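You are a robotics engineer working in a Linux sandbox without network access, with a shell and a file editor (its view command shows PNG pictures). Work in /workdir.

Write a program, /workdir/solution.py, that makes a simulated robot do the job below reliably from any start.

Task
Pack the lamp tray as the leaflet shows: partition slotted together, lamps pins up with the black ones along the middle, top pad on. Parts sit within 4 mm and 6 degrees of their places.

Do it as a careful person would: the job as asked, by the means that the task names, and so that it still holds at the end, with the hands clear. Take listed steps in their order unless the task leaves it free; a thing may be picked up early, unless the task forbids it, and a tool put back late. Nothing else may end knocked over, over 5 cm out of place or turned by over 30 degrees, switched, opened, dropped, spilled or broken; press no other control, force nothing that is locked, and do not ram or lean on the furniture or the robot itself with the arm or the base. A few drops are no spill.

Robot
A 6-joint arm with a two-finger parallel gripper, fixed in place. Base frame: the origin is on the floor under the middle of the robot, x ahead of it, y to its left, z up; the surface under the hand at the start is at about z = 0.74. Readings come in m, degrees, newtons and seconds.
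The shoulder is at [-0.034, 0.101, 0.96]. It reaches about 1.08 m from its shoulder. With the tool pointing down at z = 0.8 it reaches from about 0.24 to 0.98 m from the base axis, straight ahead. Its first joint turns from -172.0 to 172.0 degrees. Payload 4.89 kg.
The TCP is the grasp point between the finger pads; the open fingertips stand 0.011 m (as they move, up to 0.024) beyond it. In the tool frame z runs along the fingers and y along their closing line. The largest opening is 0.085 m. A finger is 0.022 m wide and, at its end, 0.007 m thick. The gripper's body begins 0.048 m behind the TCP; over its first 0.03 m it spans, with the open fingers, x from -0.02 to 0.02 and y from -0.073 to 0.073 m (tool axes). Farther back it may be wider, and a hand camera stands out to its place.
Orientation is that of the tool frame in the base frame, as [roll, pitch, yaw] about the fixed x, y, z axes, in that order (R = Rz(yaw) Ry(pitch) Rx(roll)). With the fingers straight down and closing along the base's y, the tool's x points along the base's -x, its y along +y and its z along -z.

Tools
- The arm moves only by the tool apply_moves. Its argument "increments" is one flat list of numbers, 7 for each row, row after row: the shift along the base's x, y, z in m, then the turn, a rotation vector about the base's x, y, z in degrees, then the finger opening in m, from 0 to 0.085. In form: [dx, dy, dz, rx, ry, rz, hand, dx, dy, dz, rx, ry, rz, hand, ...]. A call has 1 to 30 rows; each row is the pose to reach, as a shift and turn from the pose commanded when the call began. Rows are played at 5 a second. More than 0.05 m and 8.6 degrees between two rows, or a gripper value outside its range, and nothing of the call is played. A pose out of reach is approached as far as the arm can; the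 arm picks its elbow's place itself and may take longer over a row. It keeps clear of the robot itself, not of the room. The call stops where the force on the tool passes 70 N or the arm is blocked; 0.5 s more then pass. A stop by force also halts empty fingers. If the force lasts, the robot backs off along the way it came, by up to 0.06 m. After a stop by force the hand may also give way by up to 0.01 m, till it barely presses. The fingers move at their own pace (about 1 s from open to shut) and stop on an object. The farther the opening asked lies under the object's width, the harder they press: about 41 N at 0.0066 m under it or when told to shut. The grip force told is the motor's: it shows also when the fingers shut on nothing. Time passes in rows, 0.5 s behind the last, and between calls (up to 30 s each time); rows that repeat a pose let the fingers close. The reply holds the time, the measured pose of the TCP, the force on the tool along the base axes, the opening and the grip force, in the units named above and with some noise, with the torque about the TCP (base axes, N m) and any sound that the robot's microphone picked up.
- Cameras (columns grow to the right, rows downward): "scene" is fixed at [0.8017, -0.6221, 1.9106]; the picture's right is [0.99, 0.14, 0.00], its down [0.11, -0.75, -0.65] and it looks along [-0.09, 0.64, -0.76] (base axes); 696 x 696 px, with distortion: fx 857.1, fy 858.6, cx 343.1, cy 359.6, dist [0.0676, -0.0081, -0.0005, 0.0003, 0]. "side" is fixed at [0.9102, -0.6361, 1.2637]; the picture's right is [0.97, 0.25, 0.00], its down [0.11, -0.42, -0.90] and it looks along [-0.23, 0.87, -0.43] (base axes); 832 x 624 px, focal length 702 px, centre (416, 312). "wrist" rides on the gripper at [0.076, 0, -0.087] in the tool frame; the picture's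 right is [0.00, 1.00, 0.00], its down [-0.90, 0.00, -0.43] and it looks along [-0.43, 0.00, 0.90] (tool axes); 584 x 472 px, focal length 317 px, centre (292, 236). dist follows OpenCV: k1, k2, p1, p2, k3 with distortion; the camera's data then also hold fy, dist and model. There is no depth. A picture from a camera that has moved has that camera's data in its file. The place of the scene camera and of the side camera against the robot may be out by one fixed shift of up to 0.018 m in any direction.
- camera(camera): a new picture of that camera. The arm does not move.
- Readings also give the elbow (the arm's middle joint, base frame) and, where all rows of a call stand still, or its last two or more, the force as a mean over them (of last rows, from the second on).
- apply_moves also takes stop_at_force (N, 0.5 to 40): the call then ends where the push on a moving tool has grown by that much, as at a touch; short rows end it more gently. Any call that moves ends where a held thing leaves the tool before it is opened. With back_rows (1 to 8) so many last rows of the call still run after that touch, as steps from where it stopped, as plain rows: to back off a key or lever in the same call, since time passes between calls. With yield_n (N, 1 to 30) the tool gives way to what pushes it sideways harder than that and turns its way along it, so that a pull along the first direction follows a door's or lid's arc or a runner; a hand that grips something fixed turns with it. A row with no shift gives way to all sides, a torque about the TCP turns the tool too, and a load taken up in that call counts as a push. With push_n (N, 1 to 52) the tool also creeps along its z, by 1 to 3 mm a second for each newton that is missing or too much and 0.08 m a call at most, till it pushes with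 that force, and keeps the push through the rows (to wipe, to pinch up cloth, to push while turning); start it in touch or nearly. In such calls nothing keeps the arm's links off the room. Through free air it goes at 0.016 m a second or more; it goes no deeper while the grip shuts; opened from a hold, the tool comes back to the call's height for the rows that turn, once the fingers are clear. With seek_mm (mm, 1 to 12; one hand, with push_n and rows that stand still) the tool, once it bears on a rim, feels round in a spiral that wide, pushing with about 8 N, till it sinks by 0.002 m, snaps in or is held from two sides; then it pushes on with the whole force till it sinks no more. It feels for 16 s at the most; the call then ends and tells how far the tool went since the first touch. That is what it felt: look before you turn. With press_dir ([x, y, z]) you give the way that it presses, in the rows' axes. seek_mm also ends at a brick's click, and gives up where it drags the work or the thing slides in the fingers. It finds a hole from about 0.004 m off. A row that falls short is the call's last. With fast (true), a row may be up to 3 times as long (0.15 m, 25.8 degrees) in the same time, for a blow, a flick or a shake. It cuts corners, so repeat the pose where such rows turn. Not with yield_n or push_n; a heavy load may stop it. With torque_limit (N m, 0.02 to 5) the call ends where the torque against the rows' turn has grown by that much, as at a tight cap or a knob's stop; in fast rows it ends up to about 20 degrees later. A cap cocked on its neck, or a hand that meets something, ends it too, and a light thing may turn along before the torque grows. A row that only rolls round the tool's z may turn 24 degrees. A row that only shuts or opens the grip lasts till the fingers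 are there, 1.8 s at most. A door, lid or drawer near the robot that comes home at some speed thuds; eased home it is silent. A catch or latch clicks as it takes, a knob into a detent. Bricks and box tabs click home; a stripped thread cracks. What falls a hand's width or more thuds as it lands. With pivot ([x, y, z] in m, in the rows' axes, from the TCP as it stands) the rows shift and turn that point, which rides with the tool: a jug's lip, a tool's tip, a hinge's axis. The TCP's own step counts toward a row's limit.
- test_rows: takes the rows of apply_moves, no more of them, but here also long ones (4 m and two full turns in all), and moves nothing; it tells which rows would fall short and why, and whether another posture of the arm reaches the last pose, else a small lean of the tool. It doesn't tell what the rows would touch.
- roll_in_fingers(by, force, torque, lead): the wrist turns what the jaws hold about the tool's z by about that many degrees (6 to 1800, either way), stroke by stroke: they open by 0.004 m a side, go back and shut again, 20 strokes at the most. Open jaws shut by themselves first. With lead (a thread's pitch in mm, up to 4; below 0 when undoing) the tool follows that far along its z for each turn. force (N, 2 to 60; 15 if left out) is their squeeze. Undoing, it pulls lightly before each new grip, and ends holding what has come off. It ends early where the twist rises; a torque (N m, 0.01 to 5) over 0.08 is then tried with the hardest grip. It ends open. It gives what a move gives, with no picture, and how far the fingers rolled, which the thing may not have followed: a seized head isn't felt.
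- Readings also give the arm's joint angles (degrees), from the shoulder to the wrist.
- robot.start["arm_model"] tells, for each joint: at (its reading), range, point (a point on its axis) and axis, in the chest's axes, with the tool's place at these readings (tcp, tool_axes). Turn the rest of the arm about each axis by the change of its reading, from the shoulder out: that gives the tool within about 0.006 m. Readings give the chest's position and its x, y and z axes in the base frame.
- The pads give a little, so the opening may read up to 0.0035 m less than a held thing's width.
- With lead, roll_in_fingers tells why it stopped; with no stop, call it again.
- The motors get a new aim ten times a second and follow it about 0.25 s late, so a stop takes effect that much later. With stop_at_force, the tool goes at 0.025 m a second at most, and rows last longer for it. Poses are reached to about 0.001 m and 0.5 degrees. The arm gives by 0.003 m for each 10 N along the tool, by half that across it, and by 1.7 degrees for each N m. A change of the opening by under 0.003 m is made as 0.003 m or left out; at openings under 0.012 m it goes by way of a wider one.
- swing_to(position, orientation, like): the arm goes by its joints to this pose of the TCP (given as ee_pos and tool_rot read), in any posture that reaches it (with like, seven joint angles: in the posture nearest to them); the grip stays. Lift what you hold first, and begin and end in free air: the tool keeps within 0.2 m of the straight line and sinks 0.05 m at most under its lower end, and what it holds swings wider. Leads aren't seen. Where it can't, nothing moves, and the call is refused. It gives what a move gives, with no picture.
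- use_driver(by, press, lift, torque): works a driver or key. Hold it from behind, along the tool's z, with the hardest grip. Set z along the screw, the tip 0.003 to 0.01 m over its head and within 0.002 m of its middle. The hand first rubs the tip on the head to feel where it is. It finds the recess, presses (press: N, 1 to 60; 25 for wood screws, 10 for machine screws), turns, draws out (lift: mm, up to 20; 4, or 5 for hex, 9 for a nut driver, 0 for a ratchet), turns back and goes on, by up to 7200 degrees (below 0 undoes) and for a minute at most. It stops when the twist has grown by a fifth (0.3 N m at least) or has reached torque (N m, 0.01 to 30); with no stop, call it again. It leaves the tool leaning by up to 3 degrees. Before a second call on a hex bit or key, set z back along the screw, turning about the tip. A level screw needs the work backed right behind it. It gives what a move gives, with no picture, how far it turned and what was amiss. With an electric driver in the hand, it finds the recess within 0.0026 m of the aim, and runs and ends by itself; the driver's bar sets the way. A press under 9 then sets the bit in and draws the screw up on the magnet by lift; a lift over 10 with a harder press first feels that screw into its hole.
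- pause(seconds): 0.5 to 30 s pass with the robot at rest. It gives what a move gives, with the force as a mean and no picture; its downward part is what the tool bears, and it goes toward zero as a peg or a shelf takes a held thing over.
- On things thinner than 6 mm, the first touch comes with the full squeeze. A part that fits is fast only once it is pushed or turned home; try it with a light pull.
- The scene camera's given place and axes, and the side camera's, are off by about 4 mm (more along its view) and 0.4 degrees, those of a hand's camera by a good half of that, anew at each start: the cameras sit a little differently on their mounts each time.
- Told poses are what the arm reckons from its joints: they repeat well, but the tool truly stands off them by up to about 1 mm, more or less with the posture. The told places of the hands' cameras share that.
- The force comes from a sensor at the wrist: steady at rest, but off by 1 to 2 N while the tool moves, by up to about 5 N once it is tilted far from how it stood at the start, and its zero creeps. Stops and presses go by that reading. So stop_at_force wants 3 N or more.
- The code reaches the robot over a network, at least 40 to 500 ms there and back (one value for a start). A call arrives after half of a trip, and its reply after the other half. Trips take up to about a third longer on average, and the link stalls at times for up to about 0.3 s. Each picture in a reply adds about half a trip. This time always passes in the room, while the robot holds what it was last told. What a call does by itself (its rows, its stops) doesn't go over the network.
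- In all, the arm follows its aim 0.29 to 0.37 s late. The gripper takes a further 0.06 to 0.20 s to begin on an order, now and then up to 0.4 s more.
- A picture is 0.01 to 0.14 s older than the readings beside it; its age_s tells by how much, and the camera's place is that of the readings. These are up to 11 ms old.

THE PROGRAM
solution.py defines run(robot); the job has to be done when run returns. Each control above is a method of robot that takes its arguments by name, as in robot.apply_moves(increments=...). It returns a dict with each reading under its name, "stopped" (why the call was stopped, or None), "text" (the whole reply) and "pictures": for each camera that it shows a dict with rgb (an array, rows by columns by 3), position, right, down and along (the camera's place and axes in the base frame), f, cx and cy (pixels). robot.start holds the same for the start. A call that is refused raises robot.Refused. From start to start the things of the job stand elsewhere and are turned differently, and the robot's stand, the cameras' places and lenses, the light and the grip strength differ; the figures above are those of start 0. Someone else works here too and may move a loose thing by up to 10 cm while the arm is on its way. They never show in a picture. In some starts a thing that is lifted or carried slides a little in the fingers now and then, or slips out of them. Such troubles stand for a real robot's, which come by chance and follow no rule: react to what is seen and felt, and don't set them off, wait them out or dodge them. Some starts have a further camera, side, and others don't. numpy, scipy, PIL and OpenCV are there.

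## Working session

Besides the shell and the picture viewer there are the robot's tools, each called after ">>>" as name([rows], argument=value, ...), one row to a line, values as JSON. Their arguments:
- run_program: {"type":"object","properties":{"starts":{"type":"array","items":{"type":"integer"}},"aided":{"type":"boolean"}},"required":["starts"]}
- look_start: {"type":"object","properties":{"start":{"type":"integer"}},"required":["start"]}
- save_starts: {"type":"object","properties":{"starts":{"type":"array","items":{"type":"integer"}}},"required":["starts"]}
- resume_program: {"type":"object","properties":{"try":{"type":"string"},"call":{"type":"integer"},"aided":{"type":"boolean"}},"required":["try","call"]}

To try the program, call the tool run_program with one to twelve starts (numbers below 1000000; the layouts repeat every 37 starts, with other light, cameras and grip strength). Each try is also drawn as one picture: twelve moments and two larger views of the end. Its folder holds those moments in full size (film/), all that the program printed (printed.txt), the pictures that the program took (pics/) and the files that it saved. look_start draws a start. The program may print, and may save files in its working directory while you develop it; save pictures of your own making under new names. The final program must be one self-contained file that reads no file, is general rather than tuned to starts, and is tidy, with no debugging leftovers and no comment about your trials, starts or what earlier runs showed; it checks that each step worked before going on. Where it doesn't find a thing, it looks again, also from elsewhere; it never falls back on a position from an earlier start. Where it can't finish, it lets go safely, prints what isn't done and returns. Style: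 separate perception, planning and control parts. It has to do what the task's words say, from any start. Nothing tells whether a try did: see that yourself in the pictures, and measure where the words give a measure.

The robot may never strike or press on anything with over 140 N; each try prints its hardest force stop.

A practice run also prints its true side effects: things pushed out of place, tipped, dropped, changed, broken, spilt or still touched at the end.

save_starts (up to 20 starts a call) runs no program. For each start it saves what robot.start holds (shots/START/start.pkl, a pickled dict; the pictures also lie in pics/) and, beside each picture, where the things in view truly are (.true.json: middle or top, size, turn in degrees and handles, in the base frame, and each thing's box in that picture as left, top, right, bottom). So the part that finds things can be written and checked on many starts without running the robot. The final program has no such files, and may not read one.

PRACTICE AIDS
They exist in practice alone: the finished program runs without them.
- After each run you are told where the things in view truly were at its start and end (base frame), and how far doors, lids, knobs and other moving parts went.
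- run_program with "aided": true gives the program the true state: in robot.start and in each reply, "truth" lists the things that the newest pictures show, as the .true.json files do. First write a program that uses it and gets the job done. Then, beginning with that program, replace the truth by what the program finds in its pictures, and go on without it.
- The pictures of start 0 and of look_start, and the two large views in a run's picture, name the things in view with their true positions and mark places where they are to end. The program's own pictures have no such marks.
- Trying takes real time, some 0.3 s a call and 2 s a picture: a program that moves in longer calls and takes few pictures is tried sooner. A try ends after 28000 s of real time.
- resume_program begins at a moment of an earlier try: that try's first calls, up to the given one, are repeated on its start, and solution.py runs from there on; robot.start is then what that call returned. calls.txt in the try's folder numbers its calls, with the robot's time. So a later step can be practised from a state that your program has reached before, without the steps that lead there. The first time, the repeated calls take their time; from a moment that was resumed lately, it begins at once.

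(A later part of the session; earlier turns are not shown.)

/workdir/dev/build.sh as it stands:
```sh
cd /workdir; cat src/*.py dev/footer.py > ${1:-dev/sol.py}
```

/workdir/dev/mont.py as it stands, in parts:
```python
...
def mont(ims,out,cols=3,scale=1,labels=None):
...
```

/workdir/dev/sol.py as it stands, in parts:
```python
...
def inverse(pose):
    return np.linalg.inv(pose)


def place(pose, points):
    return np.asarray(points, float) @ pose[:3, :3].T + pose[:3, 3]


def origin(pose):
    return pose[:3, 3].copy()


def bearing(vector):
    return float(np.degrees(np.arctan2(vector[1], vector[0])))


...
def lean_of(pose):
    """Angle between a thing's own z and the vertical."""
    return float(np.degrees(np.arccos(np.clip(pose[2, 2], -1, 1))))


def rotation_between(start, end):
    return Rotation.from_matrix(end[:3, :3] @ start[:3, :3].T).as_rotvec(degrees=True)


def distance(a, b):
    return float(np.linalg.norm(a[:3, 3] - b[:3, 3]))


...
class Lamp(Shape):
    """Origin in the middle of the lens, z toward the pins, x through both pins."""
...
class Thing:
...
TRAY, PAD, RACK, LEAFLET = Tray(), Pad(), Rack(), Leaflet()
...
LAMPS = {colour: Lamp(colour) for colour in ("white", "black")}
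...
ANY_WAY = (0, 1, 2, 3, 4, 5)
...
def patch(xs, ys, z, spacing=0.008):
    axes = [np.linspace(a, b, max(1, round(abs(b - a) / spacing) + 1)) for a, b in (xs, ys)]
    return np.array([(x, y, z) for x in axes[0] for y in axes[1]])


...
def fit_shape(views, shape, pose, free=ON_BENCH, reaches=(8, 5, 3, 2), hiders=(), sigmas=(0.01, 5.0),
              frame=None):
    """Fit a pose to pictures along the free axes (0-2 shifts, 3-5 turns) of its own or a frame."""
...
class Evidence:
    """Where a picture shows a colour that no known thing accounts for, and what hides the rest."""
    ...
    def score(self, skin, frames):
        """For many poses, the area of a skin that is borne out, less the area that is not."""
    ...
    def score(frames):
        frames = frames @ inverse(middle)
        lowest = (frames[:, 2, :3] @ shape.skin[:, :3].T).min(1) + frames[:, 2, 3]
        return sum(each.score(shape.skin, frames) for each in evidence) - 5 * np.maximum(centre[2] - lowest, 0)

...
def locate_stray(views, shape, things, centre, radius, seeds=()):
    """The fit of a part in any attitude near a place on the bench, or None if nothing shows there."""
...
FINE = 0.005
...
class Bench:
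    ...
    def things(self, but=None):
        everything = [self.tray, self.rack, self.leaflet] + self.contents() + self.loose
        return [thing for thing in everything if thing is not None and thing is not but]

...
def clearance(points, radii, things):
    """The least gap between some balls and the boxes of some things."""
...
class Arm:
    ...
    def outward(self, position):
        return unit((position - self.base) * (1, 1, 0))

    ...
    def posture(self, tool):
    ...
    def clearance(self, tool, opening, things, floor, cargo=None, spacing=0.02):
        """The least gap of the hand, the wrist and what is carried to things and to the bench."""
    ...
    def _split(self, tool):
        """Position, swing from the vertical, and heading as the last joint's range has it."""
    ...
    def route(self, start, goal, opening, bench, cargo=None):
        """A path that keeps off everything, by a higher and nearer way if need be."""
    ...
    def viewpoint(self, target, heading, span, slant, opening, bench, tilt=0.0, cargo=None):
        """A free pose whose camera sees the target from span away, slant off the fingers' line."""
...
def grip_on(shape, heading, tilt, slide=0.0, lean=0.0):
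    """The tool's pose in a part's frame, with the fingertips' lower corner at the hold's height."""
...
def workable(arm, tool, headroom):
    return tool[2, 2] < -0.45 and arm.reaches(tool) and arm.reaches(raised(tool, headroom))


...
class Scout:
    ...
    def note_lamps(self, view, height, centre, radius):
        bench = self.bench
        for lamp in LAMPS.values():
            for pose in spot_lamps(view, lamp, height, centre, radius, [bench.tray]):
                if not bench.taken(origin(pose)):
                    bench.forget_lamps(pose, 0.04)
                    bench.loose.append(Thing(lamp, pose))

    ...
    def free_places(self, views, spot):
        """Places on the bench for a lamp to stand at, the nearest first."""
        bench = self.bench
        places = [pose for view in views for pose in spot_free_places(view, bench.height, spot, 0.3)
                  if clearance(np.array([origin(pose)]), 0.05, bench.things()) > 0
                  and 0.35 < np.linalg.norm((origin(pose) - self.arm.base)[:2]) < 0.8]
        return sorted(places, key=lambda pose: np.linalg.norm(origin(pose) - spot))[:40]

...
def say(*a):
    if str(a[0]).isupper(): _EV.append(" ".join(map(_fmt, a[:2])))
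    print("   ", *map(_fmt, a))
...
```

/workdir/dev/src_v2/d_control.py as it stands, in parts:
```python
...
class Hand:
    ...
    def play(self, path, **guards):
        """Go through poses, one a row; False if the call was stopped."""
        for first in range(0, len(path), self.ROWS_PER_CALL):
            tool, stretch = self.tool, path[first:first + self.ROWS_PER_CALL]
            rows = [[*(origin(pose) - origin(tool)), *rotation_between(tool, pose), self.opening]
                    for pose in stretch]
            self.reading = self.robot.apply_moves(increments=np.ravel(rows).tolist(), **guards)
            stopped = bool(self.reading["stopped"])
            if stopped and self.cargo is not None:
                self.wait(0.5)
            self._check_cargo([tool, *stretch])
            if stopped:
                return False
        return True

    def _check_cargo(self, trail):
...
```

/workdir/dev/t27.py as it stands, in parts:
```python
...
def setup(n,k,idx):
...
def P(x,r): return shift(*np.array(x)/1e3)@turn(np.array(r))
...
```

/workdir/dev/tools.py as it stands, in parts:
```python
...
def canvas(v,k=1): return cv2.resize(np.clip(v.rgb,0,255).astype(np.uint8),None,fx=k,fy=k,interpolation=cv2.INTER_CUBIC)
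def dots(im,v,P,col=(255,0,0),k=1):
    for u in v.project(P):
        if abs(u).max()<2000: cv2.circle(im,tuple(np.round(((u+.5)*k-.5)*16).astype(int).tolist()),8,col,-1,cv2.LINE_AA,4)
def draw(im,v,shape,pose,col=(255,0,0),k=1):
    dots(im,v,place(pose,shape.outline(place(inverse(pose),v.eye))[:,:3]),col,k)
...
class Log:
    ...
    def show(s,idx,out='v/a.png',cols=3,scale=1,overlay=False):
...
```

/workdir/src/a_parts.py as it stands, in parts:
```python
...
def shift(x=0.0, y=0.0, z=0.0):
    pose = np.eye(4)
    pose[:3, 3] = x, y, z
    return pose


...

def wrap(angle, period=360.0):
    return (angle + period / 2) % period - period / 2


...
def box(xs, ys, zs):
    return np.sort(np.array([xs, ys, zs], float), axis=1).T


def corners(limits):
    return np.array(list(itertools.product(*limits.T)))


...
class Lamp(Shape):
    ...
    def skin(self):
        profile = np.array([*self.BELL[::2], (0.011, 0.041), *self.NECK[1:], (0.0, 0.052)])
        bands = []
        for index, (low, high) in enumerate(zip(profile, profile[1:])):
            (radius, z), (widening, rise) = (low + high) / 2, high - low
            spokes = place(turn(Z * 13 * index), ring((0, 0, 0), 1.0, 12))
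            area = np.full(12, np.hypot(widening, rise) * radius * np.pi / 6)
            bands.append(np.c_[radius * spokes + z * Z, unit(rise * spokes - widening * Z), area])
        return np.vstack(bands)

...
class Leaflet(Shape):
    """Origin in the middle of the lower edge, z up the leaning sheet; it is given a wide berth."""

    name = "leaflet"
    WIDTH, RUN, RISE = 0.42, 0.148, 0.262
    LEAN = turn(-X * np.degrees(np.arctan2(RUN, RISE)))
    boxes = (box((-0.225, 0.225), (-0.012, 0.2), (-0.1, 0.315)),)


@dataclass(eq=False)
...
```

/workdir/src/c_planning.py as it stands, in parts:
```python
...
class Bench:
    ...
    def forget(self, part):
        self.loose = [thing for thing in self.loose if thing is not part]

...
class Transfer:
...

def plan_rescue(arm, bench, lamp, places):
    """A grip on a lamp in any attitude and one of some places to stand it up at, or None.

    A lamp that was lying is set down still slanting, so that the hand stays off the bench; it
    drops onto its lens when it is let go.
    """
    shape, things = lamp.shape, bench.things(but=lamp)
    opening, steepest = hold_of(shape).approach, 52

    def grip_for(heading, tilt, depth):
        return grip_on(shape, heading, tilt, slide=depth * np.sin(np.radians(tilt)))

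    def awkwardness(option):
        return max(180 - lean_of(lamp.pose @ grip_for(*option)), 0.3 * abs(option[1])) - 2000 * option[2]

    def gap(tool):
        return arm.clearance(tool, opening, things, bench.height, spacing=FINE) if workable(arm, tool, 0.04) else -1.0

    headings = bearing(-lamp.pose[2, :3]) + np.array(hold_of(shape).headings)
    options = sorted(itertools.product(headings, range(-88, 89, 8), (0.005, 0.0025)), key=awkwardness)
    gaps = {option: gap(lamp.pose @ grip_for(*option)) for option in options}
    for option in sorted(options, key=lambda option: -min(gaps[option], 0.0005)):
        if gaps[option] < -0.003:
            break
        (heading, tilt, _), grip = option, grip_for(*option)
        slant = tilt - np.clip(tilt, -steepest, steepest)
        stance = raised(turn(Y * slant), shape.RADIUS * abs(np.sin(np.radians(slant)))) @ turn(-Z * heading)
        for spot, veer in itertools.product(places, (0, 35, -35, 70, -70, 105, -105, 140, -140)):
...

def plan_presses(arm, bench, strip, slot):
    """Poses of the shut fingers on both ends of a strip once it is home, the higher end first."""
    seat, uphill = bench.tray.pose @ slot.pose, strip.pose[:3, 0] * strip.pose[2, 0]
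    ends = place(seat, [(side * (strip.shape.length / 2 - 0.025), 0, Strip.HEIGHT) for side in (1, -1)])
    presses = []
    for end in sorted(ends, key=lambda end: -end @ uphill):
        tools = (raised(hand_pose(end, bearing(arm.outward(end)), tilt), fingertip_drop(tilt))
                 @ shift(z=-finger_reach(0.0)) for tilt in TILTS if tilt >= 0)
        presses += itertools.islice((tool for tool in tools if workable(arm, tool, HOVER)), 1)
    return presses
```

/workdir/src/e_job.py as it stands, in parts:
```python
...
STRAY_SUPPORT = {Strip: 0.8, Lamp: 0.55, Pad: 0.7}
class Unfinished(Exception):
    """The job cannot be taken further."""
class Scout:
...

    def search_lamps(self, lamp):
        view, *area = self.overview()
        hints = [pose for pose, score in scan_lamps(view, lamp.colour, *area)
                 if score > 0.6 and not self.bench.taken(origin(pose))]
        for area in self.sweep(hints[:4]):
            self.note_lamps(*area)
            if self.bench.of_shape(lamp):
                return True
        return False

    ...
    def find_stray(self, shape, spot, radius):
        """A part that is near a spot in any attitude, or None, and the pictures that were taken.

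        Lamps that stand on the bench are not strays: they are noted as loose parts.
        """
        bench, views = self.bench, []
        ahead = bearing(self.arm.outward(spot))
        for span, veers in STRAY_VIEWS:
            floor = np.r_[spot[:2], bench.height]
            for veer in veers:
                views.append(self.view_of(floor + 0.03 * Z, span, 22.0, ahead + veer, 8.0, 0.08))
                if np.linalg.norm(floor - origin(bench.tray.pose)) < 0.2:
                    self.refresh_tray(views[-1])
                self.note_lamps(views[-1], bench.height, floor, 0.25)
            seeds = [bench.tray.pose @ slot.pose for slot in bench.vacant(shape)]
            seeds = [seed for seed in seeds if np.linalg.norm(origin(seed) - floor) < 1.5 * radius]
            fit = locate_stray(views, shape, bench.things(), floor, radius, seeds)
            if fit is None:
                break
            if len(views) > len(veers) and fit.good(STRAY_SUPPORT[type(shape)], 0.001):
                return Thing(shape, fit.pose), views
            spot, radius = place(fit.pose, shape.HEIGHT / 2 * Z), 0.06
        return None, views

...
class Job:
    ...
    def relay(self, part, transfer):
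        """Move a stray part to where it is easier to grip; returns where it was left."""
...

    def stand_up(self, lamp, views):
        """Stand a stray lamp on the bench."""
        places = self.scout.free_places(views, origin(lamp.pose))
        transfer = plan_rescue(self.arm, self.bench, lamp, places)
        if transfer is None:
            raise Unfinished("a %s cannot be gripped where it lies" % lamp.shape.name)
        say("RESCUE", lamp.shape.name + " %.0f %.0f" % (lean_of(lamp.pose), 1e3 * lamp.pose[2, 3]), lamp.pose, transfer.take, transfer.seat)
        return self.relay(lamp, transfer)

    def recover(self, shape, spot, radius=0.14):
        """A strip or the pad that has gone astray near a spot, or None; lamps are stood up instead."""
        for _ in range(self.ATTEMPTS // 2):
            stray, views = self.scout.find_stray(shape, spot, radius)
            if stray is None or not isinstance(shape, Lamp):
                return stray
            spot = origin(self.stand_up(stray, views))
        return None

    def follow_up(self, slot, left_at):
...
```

```bash
cd /workdir && sed -n '286,345p' runs/017_start900051/printed.txt | cut -c1-150; cat dev/cases.py | head -30; cat dev/multi.py
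```

```text
    above [0.5 -0.3 0.0 | 0.0 0.0 -0.0] 0.9885 0.0001
    gripped 0.0224
    INJECT white lamp 5 [0.62245791 0.21285727 0.89266648]
    SLIPPED white lamp 137 246 [608.5 256.7 831.3 | 0.1 0.3 32.2]
PIC 117 call 480 wrist t 1170.1
PIC 118 call 482 wrist t 1175.4
PIC 119 call 484 wrist t 1180.5
    stray white lamp 3 0 Fit([752.7 332.3 758.9 | -3.4 4.1 -164.8] 0.17 0.30mm) 0.0000
    AGAIN white lamp
PIC 120 call 486 wrist t 1189.8
    lamp [630.3 173.2 739.9 | 0.0 0.0 0.0] [630.1 173.2 739.9 | 0.0 0.0 33.0] 0.5365
PIC 121 call 488 wrist t 1193.4
    above [0.2 -0.3 0.0 | 0.0 0.0 -0.0] 0.9318 0.0001
    gripped 0.0220
PIC 122 call 495 wrist t 1209.2
    tray [0.1 -0.1 0.0 | 0.0 0.0 -0.0] 1.0000 0.0000
    lowered 0.0005 (-0.3000 -0.2000 -0.1000) (0.0400 -0.0300 0.0200)
PIC 123 call 506 wrist t 1234.2
    tray [-0.2 0.1 0.0 | 0.0 0.0 0.2] 0.9533 0.0001
    packed white lamp [-0.2 -0.2 0.0 | 0.0 0.0 0.0] 0.6891
PIC 124 call 508 wrist t 1239.5
    lamp [361.4 219.2 739.9 | 0.0 0.0 0.0] [360.9 219.2 739.9 | 0.0 0.0 5.0] 0.5290
PIC 125 call 510 wrist t 1242.8
    above [0.2 0.3 0.0 | 0.0 0.0 -0.0] 0.9773 0.0001
    gripped 0.0220
PIC 126 call 517 wrist t 1258.8
    tray [-0.2 -0.1 0.0 | 0.0 0.0 -0.2] 0.7647 0.0000
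    lowered 0.0005 (-0.4000 -0.2000 -0.4000) (0.0300 -0.0400 0.0300)
PIC 127 call 527 wrist t 1281.8
    tray [-0.1 0.2 0.0 | 0.0 0.0 0.1] 0.8931 0.0001
    packed white lamp [-1.0 -0.7 0.0 | 0.0 0.0 0.0] 0.4519
PIC 128 call 529 scene t 1286.5
PIC 129 call 532 wrist t 1294.1
PIC 130 call 534 wrist t 1296.6
PIC 131 call 536 wrist t 1301.9
PIC 132 call 538 wrist t 1305.6
PIC 133 call 540 wrist t 1307.8
PIC 134 call 542 scene t 1312.7
PIC 135 call 545 wrist t 1320.0
PIC 136 call 547 wrist t 1322.5
PIC 137 call 549 wrist t 1327.4
PIC 138 call 551 wrist t 1330.5
PIC 139 call 553 wrist t 1333.6
PIC 140 call 555 wrist t 1338.5
PIC 141 call 557 wrist t 1342.0
PIC 142 call 559 wrist t 1345.9
PIC 143 call 561 wrist t 1349.0
PIC 144 call 563 wrist t 1352.0
PIC 145 call 565 wrist t 1356.9
PIC 146 call 567 wrist t 1359.7
PIC 147 call 569 wrist t 1365.2
PIC 148 call 571 wrist t 1369.2
PIC 149 call 573 wrist t 1371.5
    SEARCH white lamp
PIC 150 call 575 wrist t 1376.8
    tray [-0.2 -0.1 0.0 | 0.0 0.0 -0.0] 0.9369 0.0000
PIC 151 call 577 wrist t 1381.9
    tray [0.1 0.0 0.0 | 0.0 0.0 -0.0] 0.8052 0.0000
PIC 152 call 579 wrist t 1387.3
    tray [0.2 0.0 0.0 | 0.0 0.0 0.0] 0.9165 0.0000
from tools import *
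def tr(L,i):
    e=L.L[i]; return e['truth'] or e['reading'].get('truth') or []
# (run, start, view indices, shape name)
STRIPS=[(11,k,None,None) for k in range(900000,900009)]+[(12,900016,(19,20,21),'long strip'),(12,900016,(34,35,36),'long strip')]
LAMPS_=[(12,900010,(42,43,44),'white lamp'),(12,900010,(60,61,62),'white lamp'),(12,900010,(83,84,85),'white lamp'),
 (12,900011,(53,54,55),'white lamp'),(12,900011,(71,72,73),'black lamp'),(12,900011,(97,98,99),'white lamp'),
 (12,900012,(38,39,40),'white lamp'),(12,900012,(51,52,53),'white lamp'),(12,900012,(66,67,68),'white lamp'),
 (12,900013,(58,59,60),'white lamp'),(12,900014,(56,57,58),'black lamp'),(12,900014,(70,71,72),'black lamp'),(12,900014,(86,87,88),'black lamp'),
 (12,900015,(72,73,74),'black lamp'),(12,900017,(51,52,53),'white lamp')]
def load(c):
    n,k,idx,name=c;L=Log(n,k)
    if idx is None:
        idx=range(len(L)-3,len(L)); name='long strip' if L.L[idx[0]]['packed']<2 else 'short strip'
    return L,list(idx),SHAPES[name],[L.view(i) for i in idx],L.things(idx[0])
import sys
from tools import *
ims=[];lab=[];ov='o' in sys.argv
for a in sys.argv[1:]:
    if a=='o': continue
    n,st,idx=a.split('/');L=Log(int(n),st)
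    for i in map(int,idx.split(',')):
        v=L.view(i);im=canvas(v)
        if ov:
            for t in L.things(i):
                if len(t.shape.edges) or isinstance(t.shape,Lamp): draw(im,v,t.shape,t.pose)
            c=L.cargo(i)
            if c and v.tool is not None: draw(im,v,c.shape,v.tool@c.pose,(0,255,255))
        if im.shape[0]!=472: im=cv2.resize(im,(int(im.shape[1]*472/im.shape[0]),472))
        ims.append(im);lab.append(f'{n}/{st}/{i}')
mont(ims,'/workdir/v/a.png',3 if len(ims)<10 else 4,1 if len(ims)<10 else .75,labels=lab)
```

```bash
cd /workdir && cat > dev/t32.py <<'E'
from t27 import *
L,arm,b,sc,views=setup(17,900050,[102])
t=views[0].tool;print(fmt(t),arm.posture(t),arm._split(t),L.L[102]['reading']['joint angles'])
spot=place(P([199.7,191.0,795.7],[-33.8,-49.0,-49.9]),Lamp.HEIGHT/2*Z);floor=np.r_[spot[:2],b.height]
ahead=bearing(arm.outward(np.array([.3374,.2977,0])))
g=arm.viewpoint(floor+.03*Z,ahead-70,.22,22.,.08,b,8.);print(fmt(g),arm._split(g))
rows=arm.route(t,g,.08,b)
for a,c in zip([t]+rows,rows): print(round(distance(a,c),3),round(np.linalg.norm(rotation_between(a,c)),1),end='; ')
print()
L,arm,b,sc,views=setup(17,900052,list(range(40,46)))
pose=P([668.8,326.8,766.9],[-141.3,1.6,103.5]);lamp=Thing(LAMPS['white'],pose)
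pl=sc.free_places(views,origin(pose));print(len(pl),'lean',lean_of(pose),'neck',place(pose,(0,0,.043)),b.height)
print([fmt(x) for x in b.things() if distance(x.pose,pose)<.15])
dh=bearing(-pose[2,:3]);R=[]
for h in range(0,360,15):
    for t in range(-88,89,8):
        tool=pose@grip_on(lamp.shape,dh+h,t,.005*np.sin(np.radians(t)))
        if 180-lean_of(tool)<70: R.append((round(1e3*arm.clearance(tool,.034,b.things(),b.height,spacing=FINE),1),round(1e3*arm.clearance(tool,.034,[],b.height),1),h,t,workable(arm,tool,.04),round(arm.posture(tool).roll)))
print(sorted(R)[::-1][:8])
L.show([43,44,45],overlay=True)
E
cd dev; python3 t32.py
```

```text
[195.0 191.2 884.7 | -140.9 103.8 9.7] Posture(swing=np.float64(9.296851642062691), roll=np.float64(-98.00895076941248), stretch=np.float64(0.18009033944102162), joints=array([[0.2049, 0.1594, 1.1245],
       [0.1062, 0.1433, 1.1264],
       [0.1278, 0.011 , 1.1264]])) [  0.195    0.1912   0.8847   7.5511   2.3427  -0.     107.2306] [9.3, -44.6, 0.0, 154.9, 109.1, 82.2, -98.0]
[166.8 221.9 885.1 | 34.3 168.7 -2.4] [  0.1668   0.2219   0.8851  -3.1245  -7.3646   0.     -22.9894]
0.016 0.0; 0.015 4.1; 0.002 6.6; 0.002 6.6; 0.002 6.6; 0.002 6.6; 0.002 6.6; 0.002 6.6; 0.002 6.6; 0.002 6.6; 0.002 6.6; 0.002 6.6; 0.002 6.6; 0.002 6.6; 0.002 6.6; 0.002 6.6; 0.002 6.6; 0.002 6.6; 0.002 6.6; 0.002 6.6; 0.002 6.6; 0.018 1.5; 0.012 0.0; 
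40 lean 107.41963425770489 neck [0.6279 0.3302 0.754 ] 0.7392543175490462
['white lamp[538.9 388.0 739.3 | 0.0 0.0 0.0]', 'black lamp[720.8 413.8 739.3 | 0.0 0.0 0.0]', 'black lamp[697.4 299.5 739.3 | 0.0 0.0 0.0]', 'black lamp[633.9 365.5 739.3 | 0.0 0.0 0.0]']
[(np.float64(-5.3), np.float64(-5.0), 330, 88, np.True_, -165), (np.float64(-5.3), np.float64(-5.0), 150, -88, np.True_, 15), (np.float64(-6.1), np.float64(-6.1), 330, 80, np.True_, -161), (np.float64(-6.1), np.float64(-6.1), 150, -80, np.True_, 19), (np.float64(-7.1), np.float64(-7.1), 330, 72, np.True_, -157), (np.float64(-7.1), np.float64(-7.1), 150, -72, np.True_, 23), (np.float64(-7.8), np.float64(0.1), 345, 88, np.True_, -160), (np.float64(-7.8), np.float64(0.1), 165, -88, np.True_, 20)]
```

```bash
cd /workdir && sed -n '162,171p;458,463p' runs/017_start900051/printed.txt | cut -c1-150; cd dev; python3 multi.py 17/900051/$(sed -n '163,170p' ../runs/017_start900051/printed.txt | grep PIC | awk '{print $2}' | paste -sd,),$(sed -n '459,461p' ../runs/017_start900051/printed.txt | grep PIC | awk '{print $2}' | paste -sd,)
```

```text
    INJECT white lamp 10 [0.82927275 0.07456828 0.89578773]
    SLIPPED white lamp 196 104 [814.0 107.8 833.3 | 0.1 0.1 -17.8]
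PIC 67 call 270 wrist t 651.1
    tray [-0.3 -0.3 0.0 | 0.0 0.0 -0.1] 0.9395 0.0001
PIC 68 call 272 wrist t 656.2
    tray [0.2 -0.3 0.0 | 0.0 0.0 -0.0] 0.9728 0.0000
PIC 69 call 274 wrist t 661.5
    tray [0.2 0.3 0.0 | 0.0 0.0 0.0] 0.9769 0.0000
    stray white lamp 3 0 Fit([865.2 205.9 812.3 | -34.7 60.6 9.3] 0.40 0.38mm) 0.3681
    AGAIN white lamp
    stray white lamp 9 0 Fit([453.9 -239.2 885.3 | 49.5 -86.8 26.2] 0.12 0.56mm) 9.8403
PIC 230 call 743 wrist t 1815.0
PIC 231 call 745 wrist t 1820.2
PIC 232 call 747 wrist t 1825.3
    stray white lamp 3 0 Fit([878.4 191.1 768.6 | -142.8 -36.8 -102.2] 0.78 0.14mm) 0.9926
PIC 233 call 750 wrist t 1838.5
```

View /workdir/v/a.png

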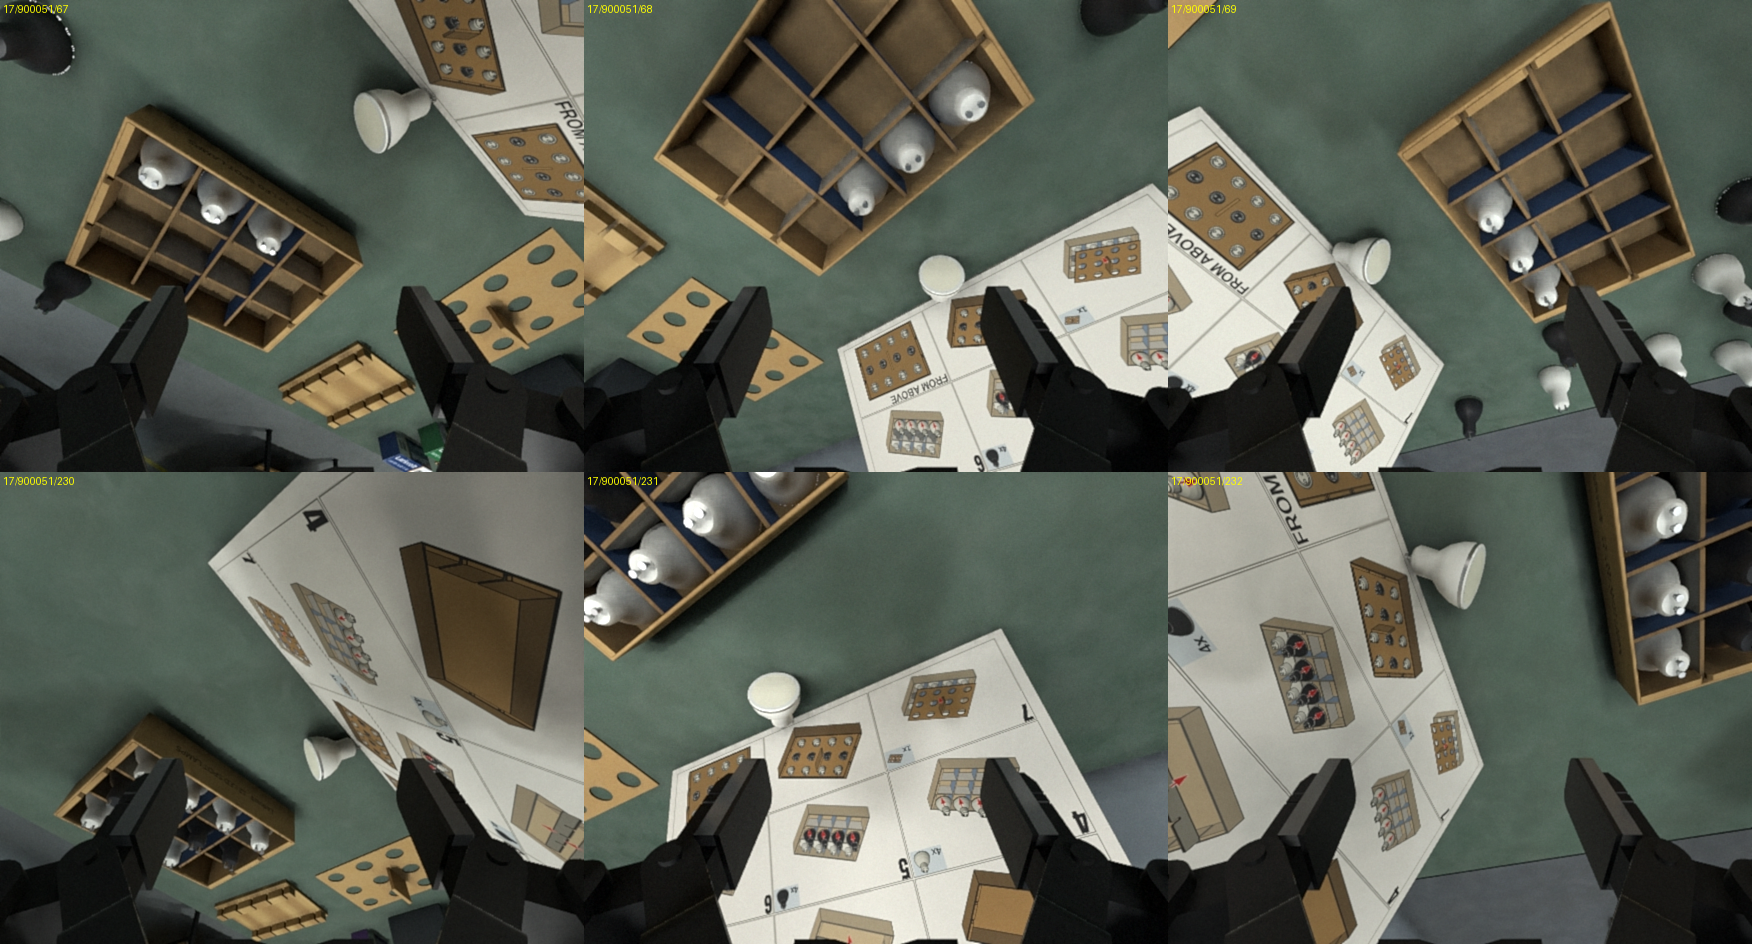

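```bash
cd /workdir && cat > dev/t33.py <<'E'
from t27 import *
L,arm,b,sc,views=setup(17,900051,[67,68,69,230,231,232])
ims=[]
for v in views:
    e=Evidence(v,LAMPS['white'],b.things())
    im=canvas(v);im[...,0]=np.where(e.image[...,0]>.3,255,im[...,0]);im[...,2]=np.where(e.image[...,0]==0,im[...,2]//2+120,im[...,2])
    h=np.hypot(LEAFLET.RUN,LEAFLET.RISE)
    dots(im,v,place(b.leaflet.pose,np.vstack([patch((-.21,.21),(0,0),z,.002) for z in (0,h)])),(255,255,0))
    ims.append(im)
mont(ims,'/workdir/v/a.png',3,.8)
print(fmt(b.leaflet), place(inverse(b.leaflet.pose),place(P([878.4,191.1,768.6],[-142.8,-36.8,-102.2]),[(0,0,0),(0,0,.059)])))
E
cd dev; python3 t33.py
```

```text
leaflet[908.0 238.0 739.9 | -27.9 11.6 -44.0] [[ 0.0122 -0.0612 -0.0016]
 [ 0.0399 -0.0094  0.0039]]
```

View /workdir/v/a.png

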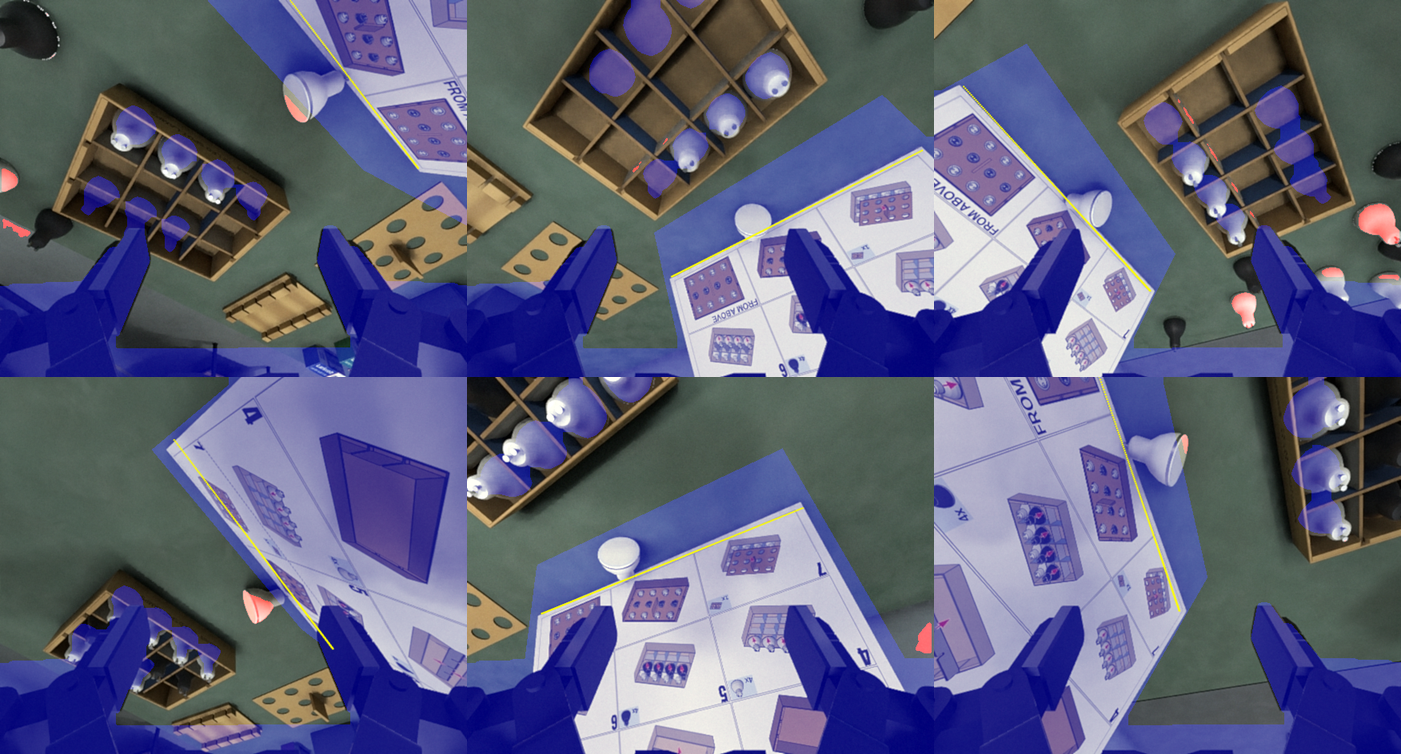

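```bash
cd /workdir && python3 - <<'E'
p='src/a_parts.py'; s=open(p).read()
s=s.replace('''    boxes = (box((-0.225, 0.225), (-0.012, 0.2), (-0.1, 0.315)),)
''','''    boxes = (box((-0.225, 0.225), (-0.012, 0.2), (-0.1, 0.315)),)
    solids = (corners(box((-0.222, 0.222), (-0.008, 0.008), (-0.006, 0.31))),)
''')
open(p,'w').write(s)

p='src/d_control.py'; s=open(p).read()
s=s.replace('''        """Go through poses, one a row; False if the call was stopped."""''','''        """Go through poses, one a row; False if the arm was stopped or fell short."""''')
s=s.replace('''            if stopped:
                return False
        return True
''','''            if stopped or not same_pose(self.tool, stretch[-1], 0.008, 1.0):
                return False
        return True
''')
open(p,'w').write(s)
p='src/a_parts.py'; s=open(p).read()
s=s.replace('''def wrap(angle''','''def same_pose(a, b, metres, degrees):
    return distance(a, b) < metres and np.linalg.norm(rotation_between(a, b)) < degrees


def wrap(angle''')
open(p,'w').write(s)

p='src/e_job.py'; s=open(p).read()
s=s.replace('''            if fit is None:
                break
            if len(views)''','''            if fit is None or fit.support < 0.4 * STRAY_SUPPORT[type(shape)]:
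                break
            if len(views)''')
old=s[s.index("    def stand_up(self, lamp, views):"):s.index("    def recover(self, shape")]
new='''    def stand_up(self, lamp, views):
        """Stand a stray lamp on the bench, or first move a lamp that is in the fingers' way.

        Returns where the stray lamp was left.
        """
        bench, places = self.bench, self.scout.free_places(views, origin(lamp.pose))
        transfer = plan_rescue(self.arm, bench, lamp, places)
        if transfer is not None:
            say("RESCUE", lamp.shape.name + " %.0f %.0f" % (lean_of(lamp.pose), 1e3 * lamp.pose[2, 3]), lamp.pose, transfer.take, transfer.seat)
            return self.relay(lamp, transfer)
        plan = plan_making_room(self.arm, bench, lamp, places)
        if plan is None:
            raise Unfinished("a %s cannot be gripped where it lies" % lamp.shape.name)
        say("ROOM", plan[0], plan[1].take, plan[1].seat)
        self.relay(*plan)
        return lamp.pose

'''
s=s.replace(old,new)
open(p,'w').write(s)

p='src/c_planning.py'; s=open(p).read()
s=s.replace('''def plan_rescue(arm, bench, lamp, places):''','''def plan_rescue(arm, bench, lamp, places, strays=()):''')
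s=s.replace('''    shape, things = lamp.shape, bench.things(but=lamp)
    opening''','''    shape, things = lamp.shape, [*bench.things(but=lamp), *strays]
    opening''')
s=s.replace('''def plan_presses(''','''def plan_making_room(arm, bench, stray, places):
    """The standing lamp that is nearest to a stray one's neck and a move for it, or None."""
    neck = stray.pose @ shift(z=0.045)
    places = [spot for spot in places if distance(spot, neck) > 0.12]
    lamps = [thing for thing in bench.loose if isinstance(thing.shape, Lamp)]
    for lamp in sorted(lamps, key=lambda lamp: distance(lamp.pose, neck)):
        transfer = distance(lamp.pose, neck) < 0.1 and plan_rescue(arm, bench, lamp, places, [stray])
        if transfer:
            return lamp, transfer
    return None


def plan_presses(''')
open(p,'w').write(s)
E
cat > dev/t33.py <<'E'
from t27 import *
L,arm,b,sc,views=setup(17,900051,[67,68,69])
t0=time.time();f=locate_stray(views,LAMPS['white'],b.things(),np.array([.814,.108,.74]),.14);print(time.time()-t0)
lamp=Thing(LAMPS['white'],f.pose);pl=sc.free_places(views,origin(f.pose));t0=time.time();t=plan_rescue(arm,b,lamp,pl);print(len(pl),t and (fmt(t.take),fmt(t.seat)),time.time()-t0)
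pose=f.pose;dh=bearing(-pose[2,:3]);R=[]
for h in range(0,360,15):
    for t in range(-88,89,8):
        tool=pose@grip_on(lamp.shape,dh+h,t,.005*np.sin(np.radians(t)))
        if 180-lean_of(tool)<70: R.append((round(1e3*arm.clearance(tool,.034,b.things(),b.height,spacing=FINE),1),round(1e3*arm.clearance(tool,.034,[],b.height),1),h,t,workable(arm,tool,.04),round(arm.posture(tool).roll)))
print([tuple(map(float,r)) for r in sorted(R)[::-1][:8]])
L,arm,b,sc,views=setup(17,900052,list(range(40,46)))
pose=P([668.8,326.8,766.9],[-141.3,1.6,103.5]);lamp=Thing(LAMPS['white'],pose)
pl=sc.free_places(views,origin(pose));t0=time.time();r=plan_making_room(arm,b,lamp,pl);print(fmt(r[0]),fmt(r[1].take),fmt(b.tray.pose@r[1].seat),time.time()-t0)
b.forget(r[0]);t=plan_rescue(arm,b,lamp,pl);print(t and (fmt(t.take),fmt(t.seat)))
E
cd dev; python3 t33.py
```

```text
    stray white lamp 3 0 Fit([880.4 190.0 763.2 | 3.9 64.0 68.1] 0.60 0.24mm) 0.8914
3.918119430541992Traceback (most recent call last):
  File "/workdir/dev/t33.py", line 4, in <module>
    lamp=Thing(LAMPS['white'],f.pose);pl=sc.free_places(views,origin(f.pose));t0=time.time();t=plan_rescue(arm,b,lamp,pl);print(len(pl),t and (fmt(t.take),fmt(t.seat)),time.time()-t0)
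                              ^^^^^^
AttributeError: 'NoneType' object has no attribute 'pose'
```

```bash
cd /workdir && cat > dev/t34.py <<'E'
from t27 import *
L,arm,b,sc,views=setup(17,900051,[67,68,69])
true=P([878.4,191.1,768.6],[-142.8,-36.8,-102.2])
ims=[]
for v in views:
    e=Evidence(v,LAMPS['white'],b.things());print(1e3*e.score(LAMPS['white'].skin,true[None]))
    im=canvas(v);im[...,0]=np.where(e.image[...,0]>.3,255,im[...,0]);im[...,2]=np.where(e.image[...,0]==0,im[...,2]//2+120,im[...,2])
    draw(im,v,LAMPS['white'],true,(255,255,0))
    ims.append(im)
mont(ims,'/workdir/v/a.png',3,1)
print(fmt(fit_shape(views,LAMPS['white'],true,ANY_WAY,(6,4,3,2,2),b.things(),(.003,3.))))
E
cd dev; python3 t34.py
```

```text
[0.3691]
[-0.]
[-0.0001]
Fit([878.1 190.5 767.1 | -140.8 -36.5 -103.8] 0.79 0.16mm)
```

View /workdir/v/a.png

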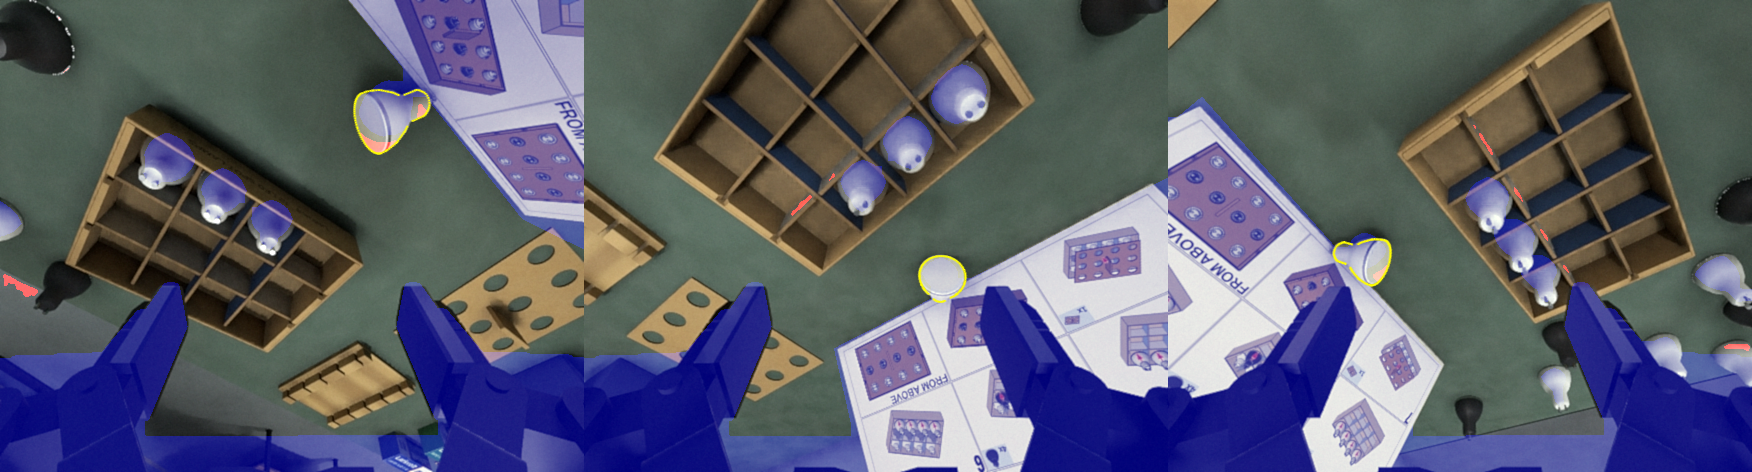

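```bash
cd /workdir && cat > dev/t34.py <<'E'
from t27 import *
for k in range(900050,900056):
    pics=[];seen=0
    for line in open(f'/workdir/runs/017_start{k}/printed.txt'):
        if line.startswith('PIC'): pics.append(int(line.split()[1]))
        if re.match(r'\s+stray \w+ lamp 3',line) and seen<5:
            seen+=1
            idx=pics[-3:]
            L,arm,b,sc,views=setup(17,k,idx)
            sc.note_lamps(views[-1],b.height,origin(views[-1].tool),.3)
            out=[]
            for lamp in [t for t in b.loose if isinstance(t.shape,Lamp)]:
                f=fit_shape(views,lamp.shape,lamp.pose,(0,1),(4,3,2),b.things(but=lamp))
                if f.support>0: out.append(lamp.shape.name[0]+'%.2f'%f.support+('(%d,%d)'%tuple(1e3*lamp.pose[:2,3]) if f.support<.6 else ''))
            print(k,idx[0],' '.join(out))
E
cd dev; python3 t34.py
```

```text
900050 47 w0.82 w0.76 w0.79 w0.79 w0.78 b0.73 b0.69 b0.69
900050 64 b0.66 w0.72 w0.83 w0.74 b0.75 b0.66
900050 81 w0.69 w0.79 w0.64 w0.80
900050 98 w0.77
900051 37 w0.72 w0.60 w0.66 w0.71 b0.72 b0.72 b0.82
900051 43 w1.00 w0.85 w0.87 b0.77 w0.88 w0.64 w0.82 w0.80 b0.75
900051 67 b0.93 w1.00 w0.78 b0.77 b0.62 w0.39(896,197) w0.84
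900051 86 w0.82 w1.00 w0.69
900051 92 w0.76 w0.69 w0.83 b0.65
900052 40 w1.00 w0.89 w0.79 b0.58(634,365) b0.62 w0.69 w0.58(492,88) w0.56(536,390) b0.61 b0.79
900053 53 b0.50(515,108) b0.95 w0.81 w0.80 w0.66 b0.76
900053 59 w0.77 b0.70 b0.72 w0.67 w0.76 w0.72 w0.59(564,261) b0.76 b0.77
900053 77 w0.88 b0.87 b0.62 w0.73 w0.81 w0.74
900053 83 w0.92 b0.95 w0.94 w0.82 w0.91 b0.69 b0.72
900053 106 w0.73 w0.74 w0.69 w0.60(389,98)
900054 37 w0.57(565,349) w0.74 w0.72 w0.71 w0.71 w1.00 b0.67 b0.71 b0.79
900054 43 w1.00 w1.00 w0.73 w0.78 w0.72 w0.71 w0.71 w0.87 b0.71 b0.66
900054 68 b0.72 w0.79 w0.70 w0.80 w0.74 w0.59(434,350) b0.80 b0.64 b0.70
900054 91 b0.78 w0.69 w0.67 w0.51(562,348) b0.70
900054 108 w0.77
900055 43 w0.85 w0.86 w0.70 w0.86 b0.74 b0.64 b0.75
900055 60 b1.00 w0.79 w0.81 w0.82 w0.81 b0.70 b0.73 b0.65
900055 83 w0.92 w0.89 w0.93 w0.70 b0.67
900055 106 w0.80
900055 112 w0.79 w0.85
```

```bash
cd /workdir && python3 - <<'E'
p='src/e_job.py'; s=open(p).read()
s=s.replace('''                self.note_lamps(views[-1], bench.height, floor, 0.25)
            seeds =''','''                self.note_lamps(views[-1], bench.height, floor, 0.25)
            self.forget_lying_lamps(views)
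            seeds =''')
s=s.replace('''    def search_lamps(self, lamp):''','''    def forget_lying_lamps(self, views):
        """Seen lens on, a lying lamp passes for a standing one; from several sides it does not."""
        bench = self.bench
        for lamp in [thing for thing in bench.loose if isinstance(thing.shape, Lamp)]:
            fit = fit_shape(views, lamp.shape, lamp.pose, (0, 1), (4, 3, 2), bench.things(but=lamp))
            if 0 < fit.support < 0.47:
                bench.forget(lamp)

    def search_lamps(self, lamp):''')
open(p,'w').write(s)
E
sed -i 's/^t0=time.time();f=locate_stray/sc.forget_lying_lamps(views);t0=time.time();f=locate_stray/' dev/t33.py; cd dev; python3 t33.py
```

```text
    stray white lamp 3 0 Fit([880.2 190.1 762.9 | -75.9 -34.0 -142.7] 0.53 0.26mm) 7.9488
4.09907865524292
27 ('[15.3 4.2 59.1 | 151.4 20.6 -80.5]', '[-8.4 152.6 1.7 | 5.3 -0.1 146.3]') 0.7688539028167725
[(12.4, 33.0, 195.0, -88.0, 1.0, 144.0), (12.4, 33.0, 15.0, 88.0, 1.0, -36.0), (11.3, 34.3, 195.0, -80.0, 1.0, 142.0), (11.3, 34.3, 15.0, 80.0, 1.0, -38.0), (10.4, 35.8, 195.0, -72.0, 1.0, 141.0), (10.4, 35.8, 15.0, 72.0, 1.0, -39.0), (9.8, 37.2, 15.0, 64.0, 1.0, -39.0), (9.7, 35.9, 15.0, 48.0, 0.0, -38.0)]
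black lamp[633.9 365.5 739.3 | 0.0 0.0 0.0] [0.0 0.0 60.6 | 127.3 127.3 0.0] [776.8 284.8 739.3 | 0.0 0.0 111.7] 4.11602783203125
('[-19.1 -1.1 48.3 | -2.8 92.0 2.7]', '[-273.6 44.1 14.7 | -34.6 23.0 102.0]')
```

```bash
cd /workdir && python3 - <<'E'
p='src/a_parts.py'; s=open(p).read()
s=s.replace('''        profile = np.array([*self.BELL[::2], (0.011, 0.041), *self.NECK[1:], (0.0, 0.052)])
''','''        lens = [(0.006, 0.0)] * (self.colour == "white")
        profile = np.array([*lens, *self.BELL[::2], (0.011, 0.041), *self.NECK[1:], (0.0, 0.052)])
''')
open(p,'w').write(s)
E
cd dev; python3 t33.py | head -3; python3 t24.py l 2>&1 | cut -c1-170 | tail -32
```

```text
    stray white lamp 3 0 Fit([878.3 190.4 767.4 | -141.0 -37.1 -102.9] 0.74 0.14mm) 10.1031
4.397127628326416
24 None 0.12283802032470703
900010 white lamp 0 False | score 1.9 | fit 0.95 0.09 [ 0.5 -0.5  2.3] tilt 0.4 yaw 35.0 4s
900010 white lamp 0 True | score 3.4 | fit 0.61 0.37 [-3.2  0.4  2.7] tilt 13.4 yaw 9.6 4s
900010 white lamp 0 True | score 33.9 | fit 0.86 0.08 [-15.4  33.5  46. ] tilt 0.1 yaw 27.8 4s
900011 white lamp 0 True | score 11.0 | fit 0.99 0.17 [-0.9 -0.1  2.5] tilt 1.5 yaw -24.1 4s
900011 black lamp 0 True | score 11.4 | fit 0.80 0.19 [-0.7  0.3  1.4] tilt 1.1 yaw 38.5 4s
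900011 white lamp 0 True | score 10.7 | fit 0.95 0.12 [-0.7  0.4  1.7] tilt 0.9 yaw 2.8 5s
900012 white lamp 0 True | score 2.5 | fit 0.95 0.10 [-0.7 -0.3  2.7] tilt 0.2 yaw -80.1 4s
900012 white lamp 109 True | score 14.4 | fit 0.54 0.21 [ 0.2 -1.3  2.7] tilt 94.6 yaw -18.7 5s
900012 white lamp 0 True | score 21.4 | fit 0.97 0.11 [-0.2 -0.1  2.8] tilt 0.6 yaw -64.7 4s
900013 white lamp 54 True | score 22.5 | fit 0.77 0.10 [ 0.9 -0.5  0.5] tilt 51.6 yaw 58.7 5s
900014 black lamp 0 True | score 4.0 | fit 0.89 0.16 [-0.8 -0.1  1.5] tilt 0.3 yaw 81.9 4s
900014 black lamp 0 True | score 25.4 | fit 0.86 0.08 [-0.3 -0.3  1.4] tilt 0.4 yaw 3.0 4s
900014 black lamp 0 True | score 16.9 | fit 0.33 0.28 [-2.4  9.2  6.1] tilt 17.9 yaw -7.3 4s
900015 black lamp 91 True | score 21.6 | fit 0.69 0.11 [ 1.7 -0.7 -1.2] tilt 91.1 yaw -5.6 4s
900017 white lamp 0 False | score 0.2 | fit 0.68 2.43 [-0.2 19.7  8.7] tilt 73.6 yaw -82.9 4s
(13, 900021, (124, 125, 126), 'white lamp') no truth
900023 black lamp 109 True | score 6.6 | fit 0.72 0.19 [ 0.7  1.2 -2. ] tilt 111.8 yaw 47.2 4s
```

```bash
cd /workdir && python3 - <<'E'
p='src/c_planning.py'; s=open(p).read()
s=s.replace('''        return max(180 - lean_of(lamp.pose @ grip_for(*option)), 0.3 * abs(option[1])) - 2000 * option[2]
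''','''        _, tilt, depth = option
        lean = 180 - lean_of(lamp.pose @ grip_for(*option))
        return max(lean, 0.3 * abs(tilt)) - 2000 * depth + 100 * (abs(tilt) > 90)
''')
s=s.replace("range(-88, 89, 8), (0.005, 0.0025))","range(-120, 121, 8), (0.005, 0.0025))")
s=s.replace('''    drops onto its lens when it is let go.
''','''    drops onto its lens when it is let go. One that only the widest tilts get at falls over again,
    but then lies in the open.
''')
open(p,'w').write(s)
E
cd dev; python3 t33.py; cd ..; echo '{"slots": [[5,8,11,14,16],[6,9,12,15,16],[7,10,13,16,5]], "share":[0.35,0.85]}' > dev/inject.json; bash dev/build.sh solution.py
```

```text
    stray white lamp 3 0 Fit([878.3 190.4 767.4 | -141.0 -37.1 -102.9] 0.74 0.14mm) 10.1031
4.376941919326782
24 None 0.6582090854644775
[(-10.5, -7.0, 30.0, 88.0, 0.0, -19.0), (-11.0, -11.0, 45.0, 88.0, 0.0, -26.0), (-11.9, -11.9, 45.0, 80.0, 0.0, -30.0), (-12.2, -8.1, 30.0, 80.0, 0.0, -21.0), (-13.2, -1.9, 15.0, 88.0, 0.0, -14.0), (-17.4, -17.4, 60.0, 88.0, 0.0, -35.0), (-19.3, -12.6, 45.0, 72.0, 0.0, -33.0), (-20.1, -20.1, 60.0, 80.0, 0.0, -41.0)]
black lamp[633.9 365.5 739.3 | 0.0 0.0 0.0] [0.0 0.0 60.6 | 127.3 127.3 0.0] [776.8 284.8 739.3 | 0.0 0.0 111.7] 4.480999708175659
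('[-19.1 -1.1 48.3 | -2.8 92.0 2.7]', '[-273.6 44.1 14.7 | -34.6 23.0 102.0]')
```

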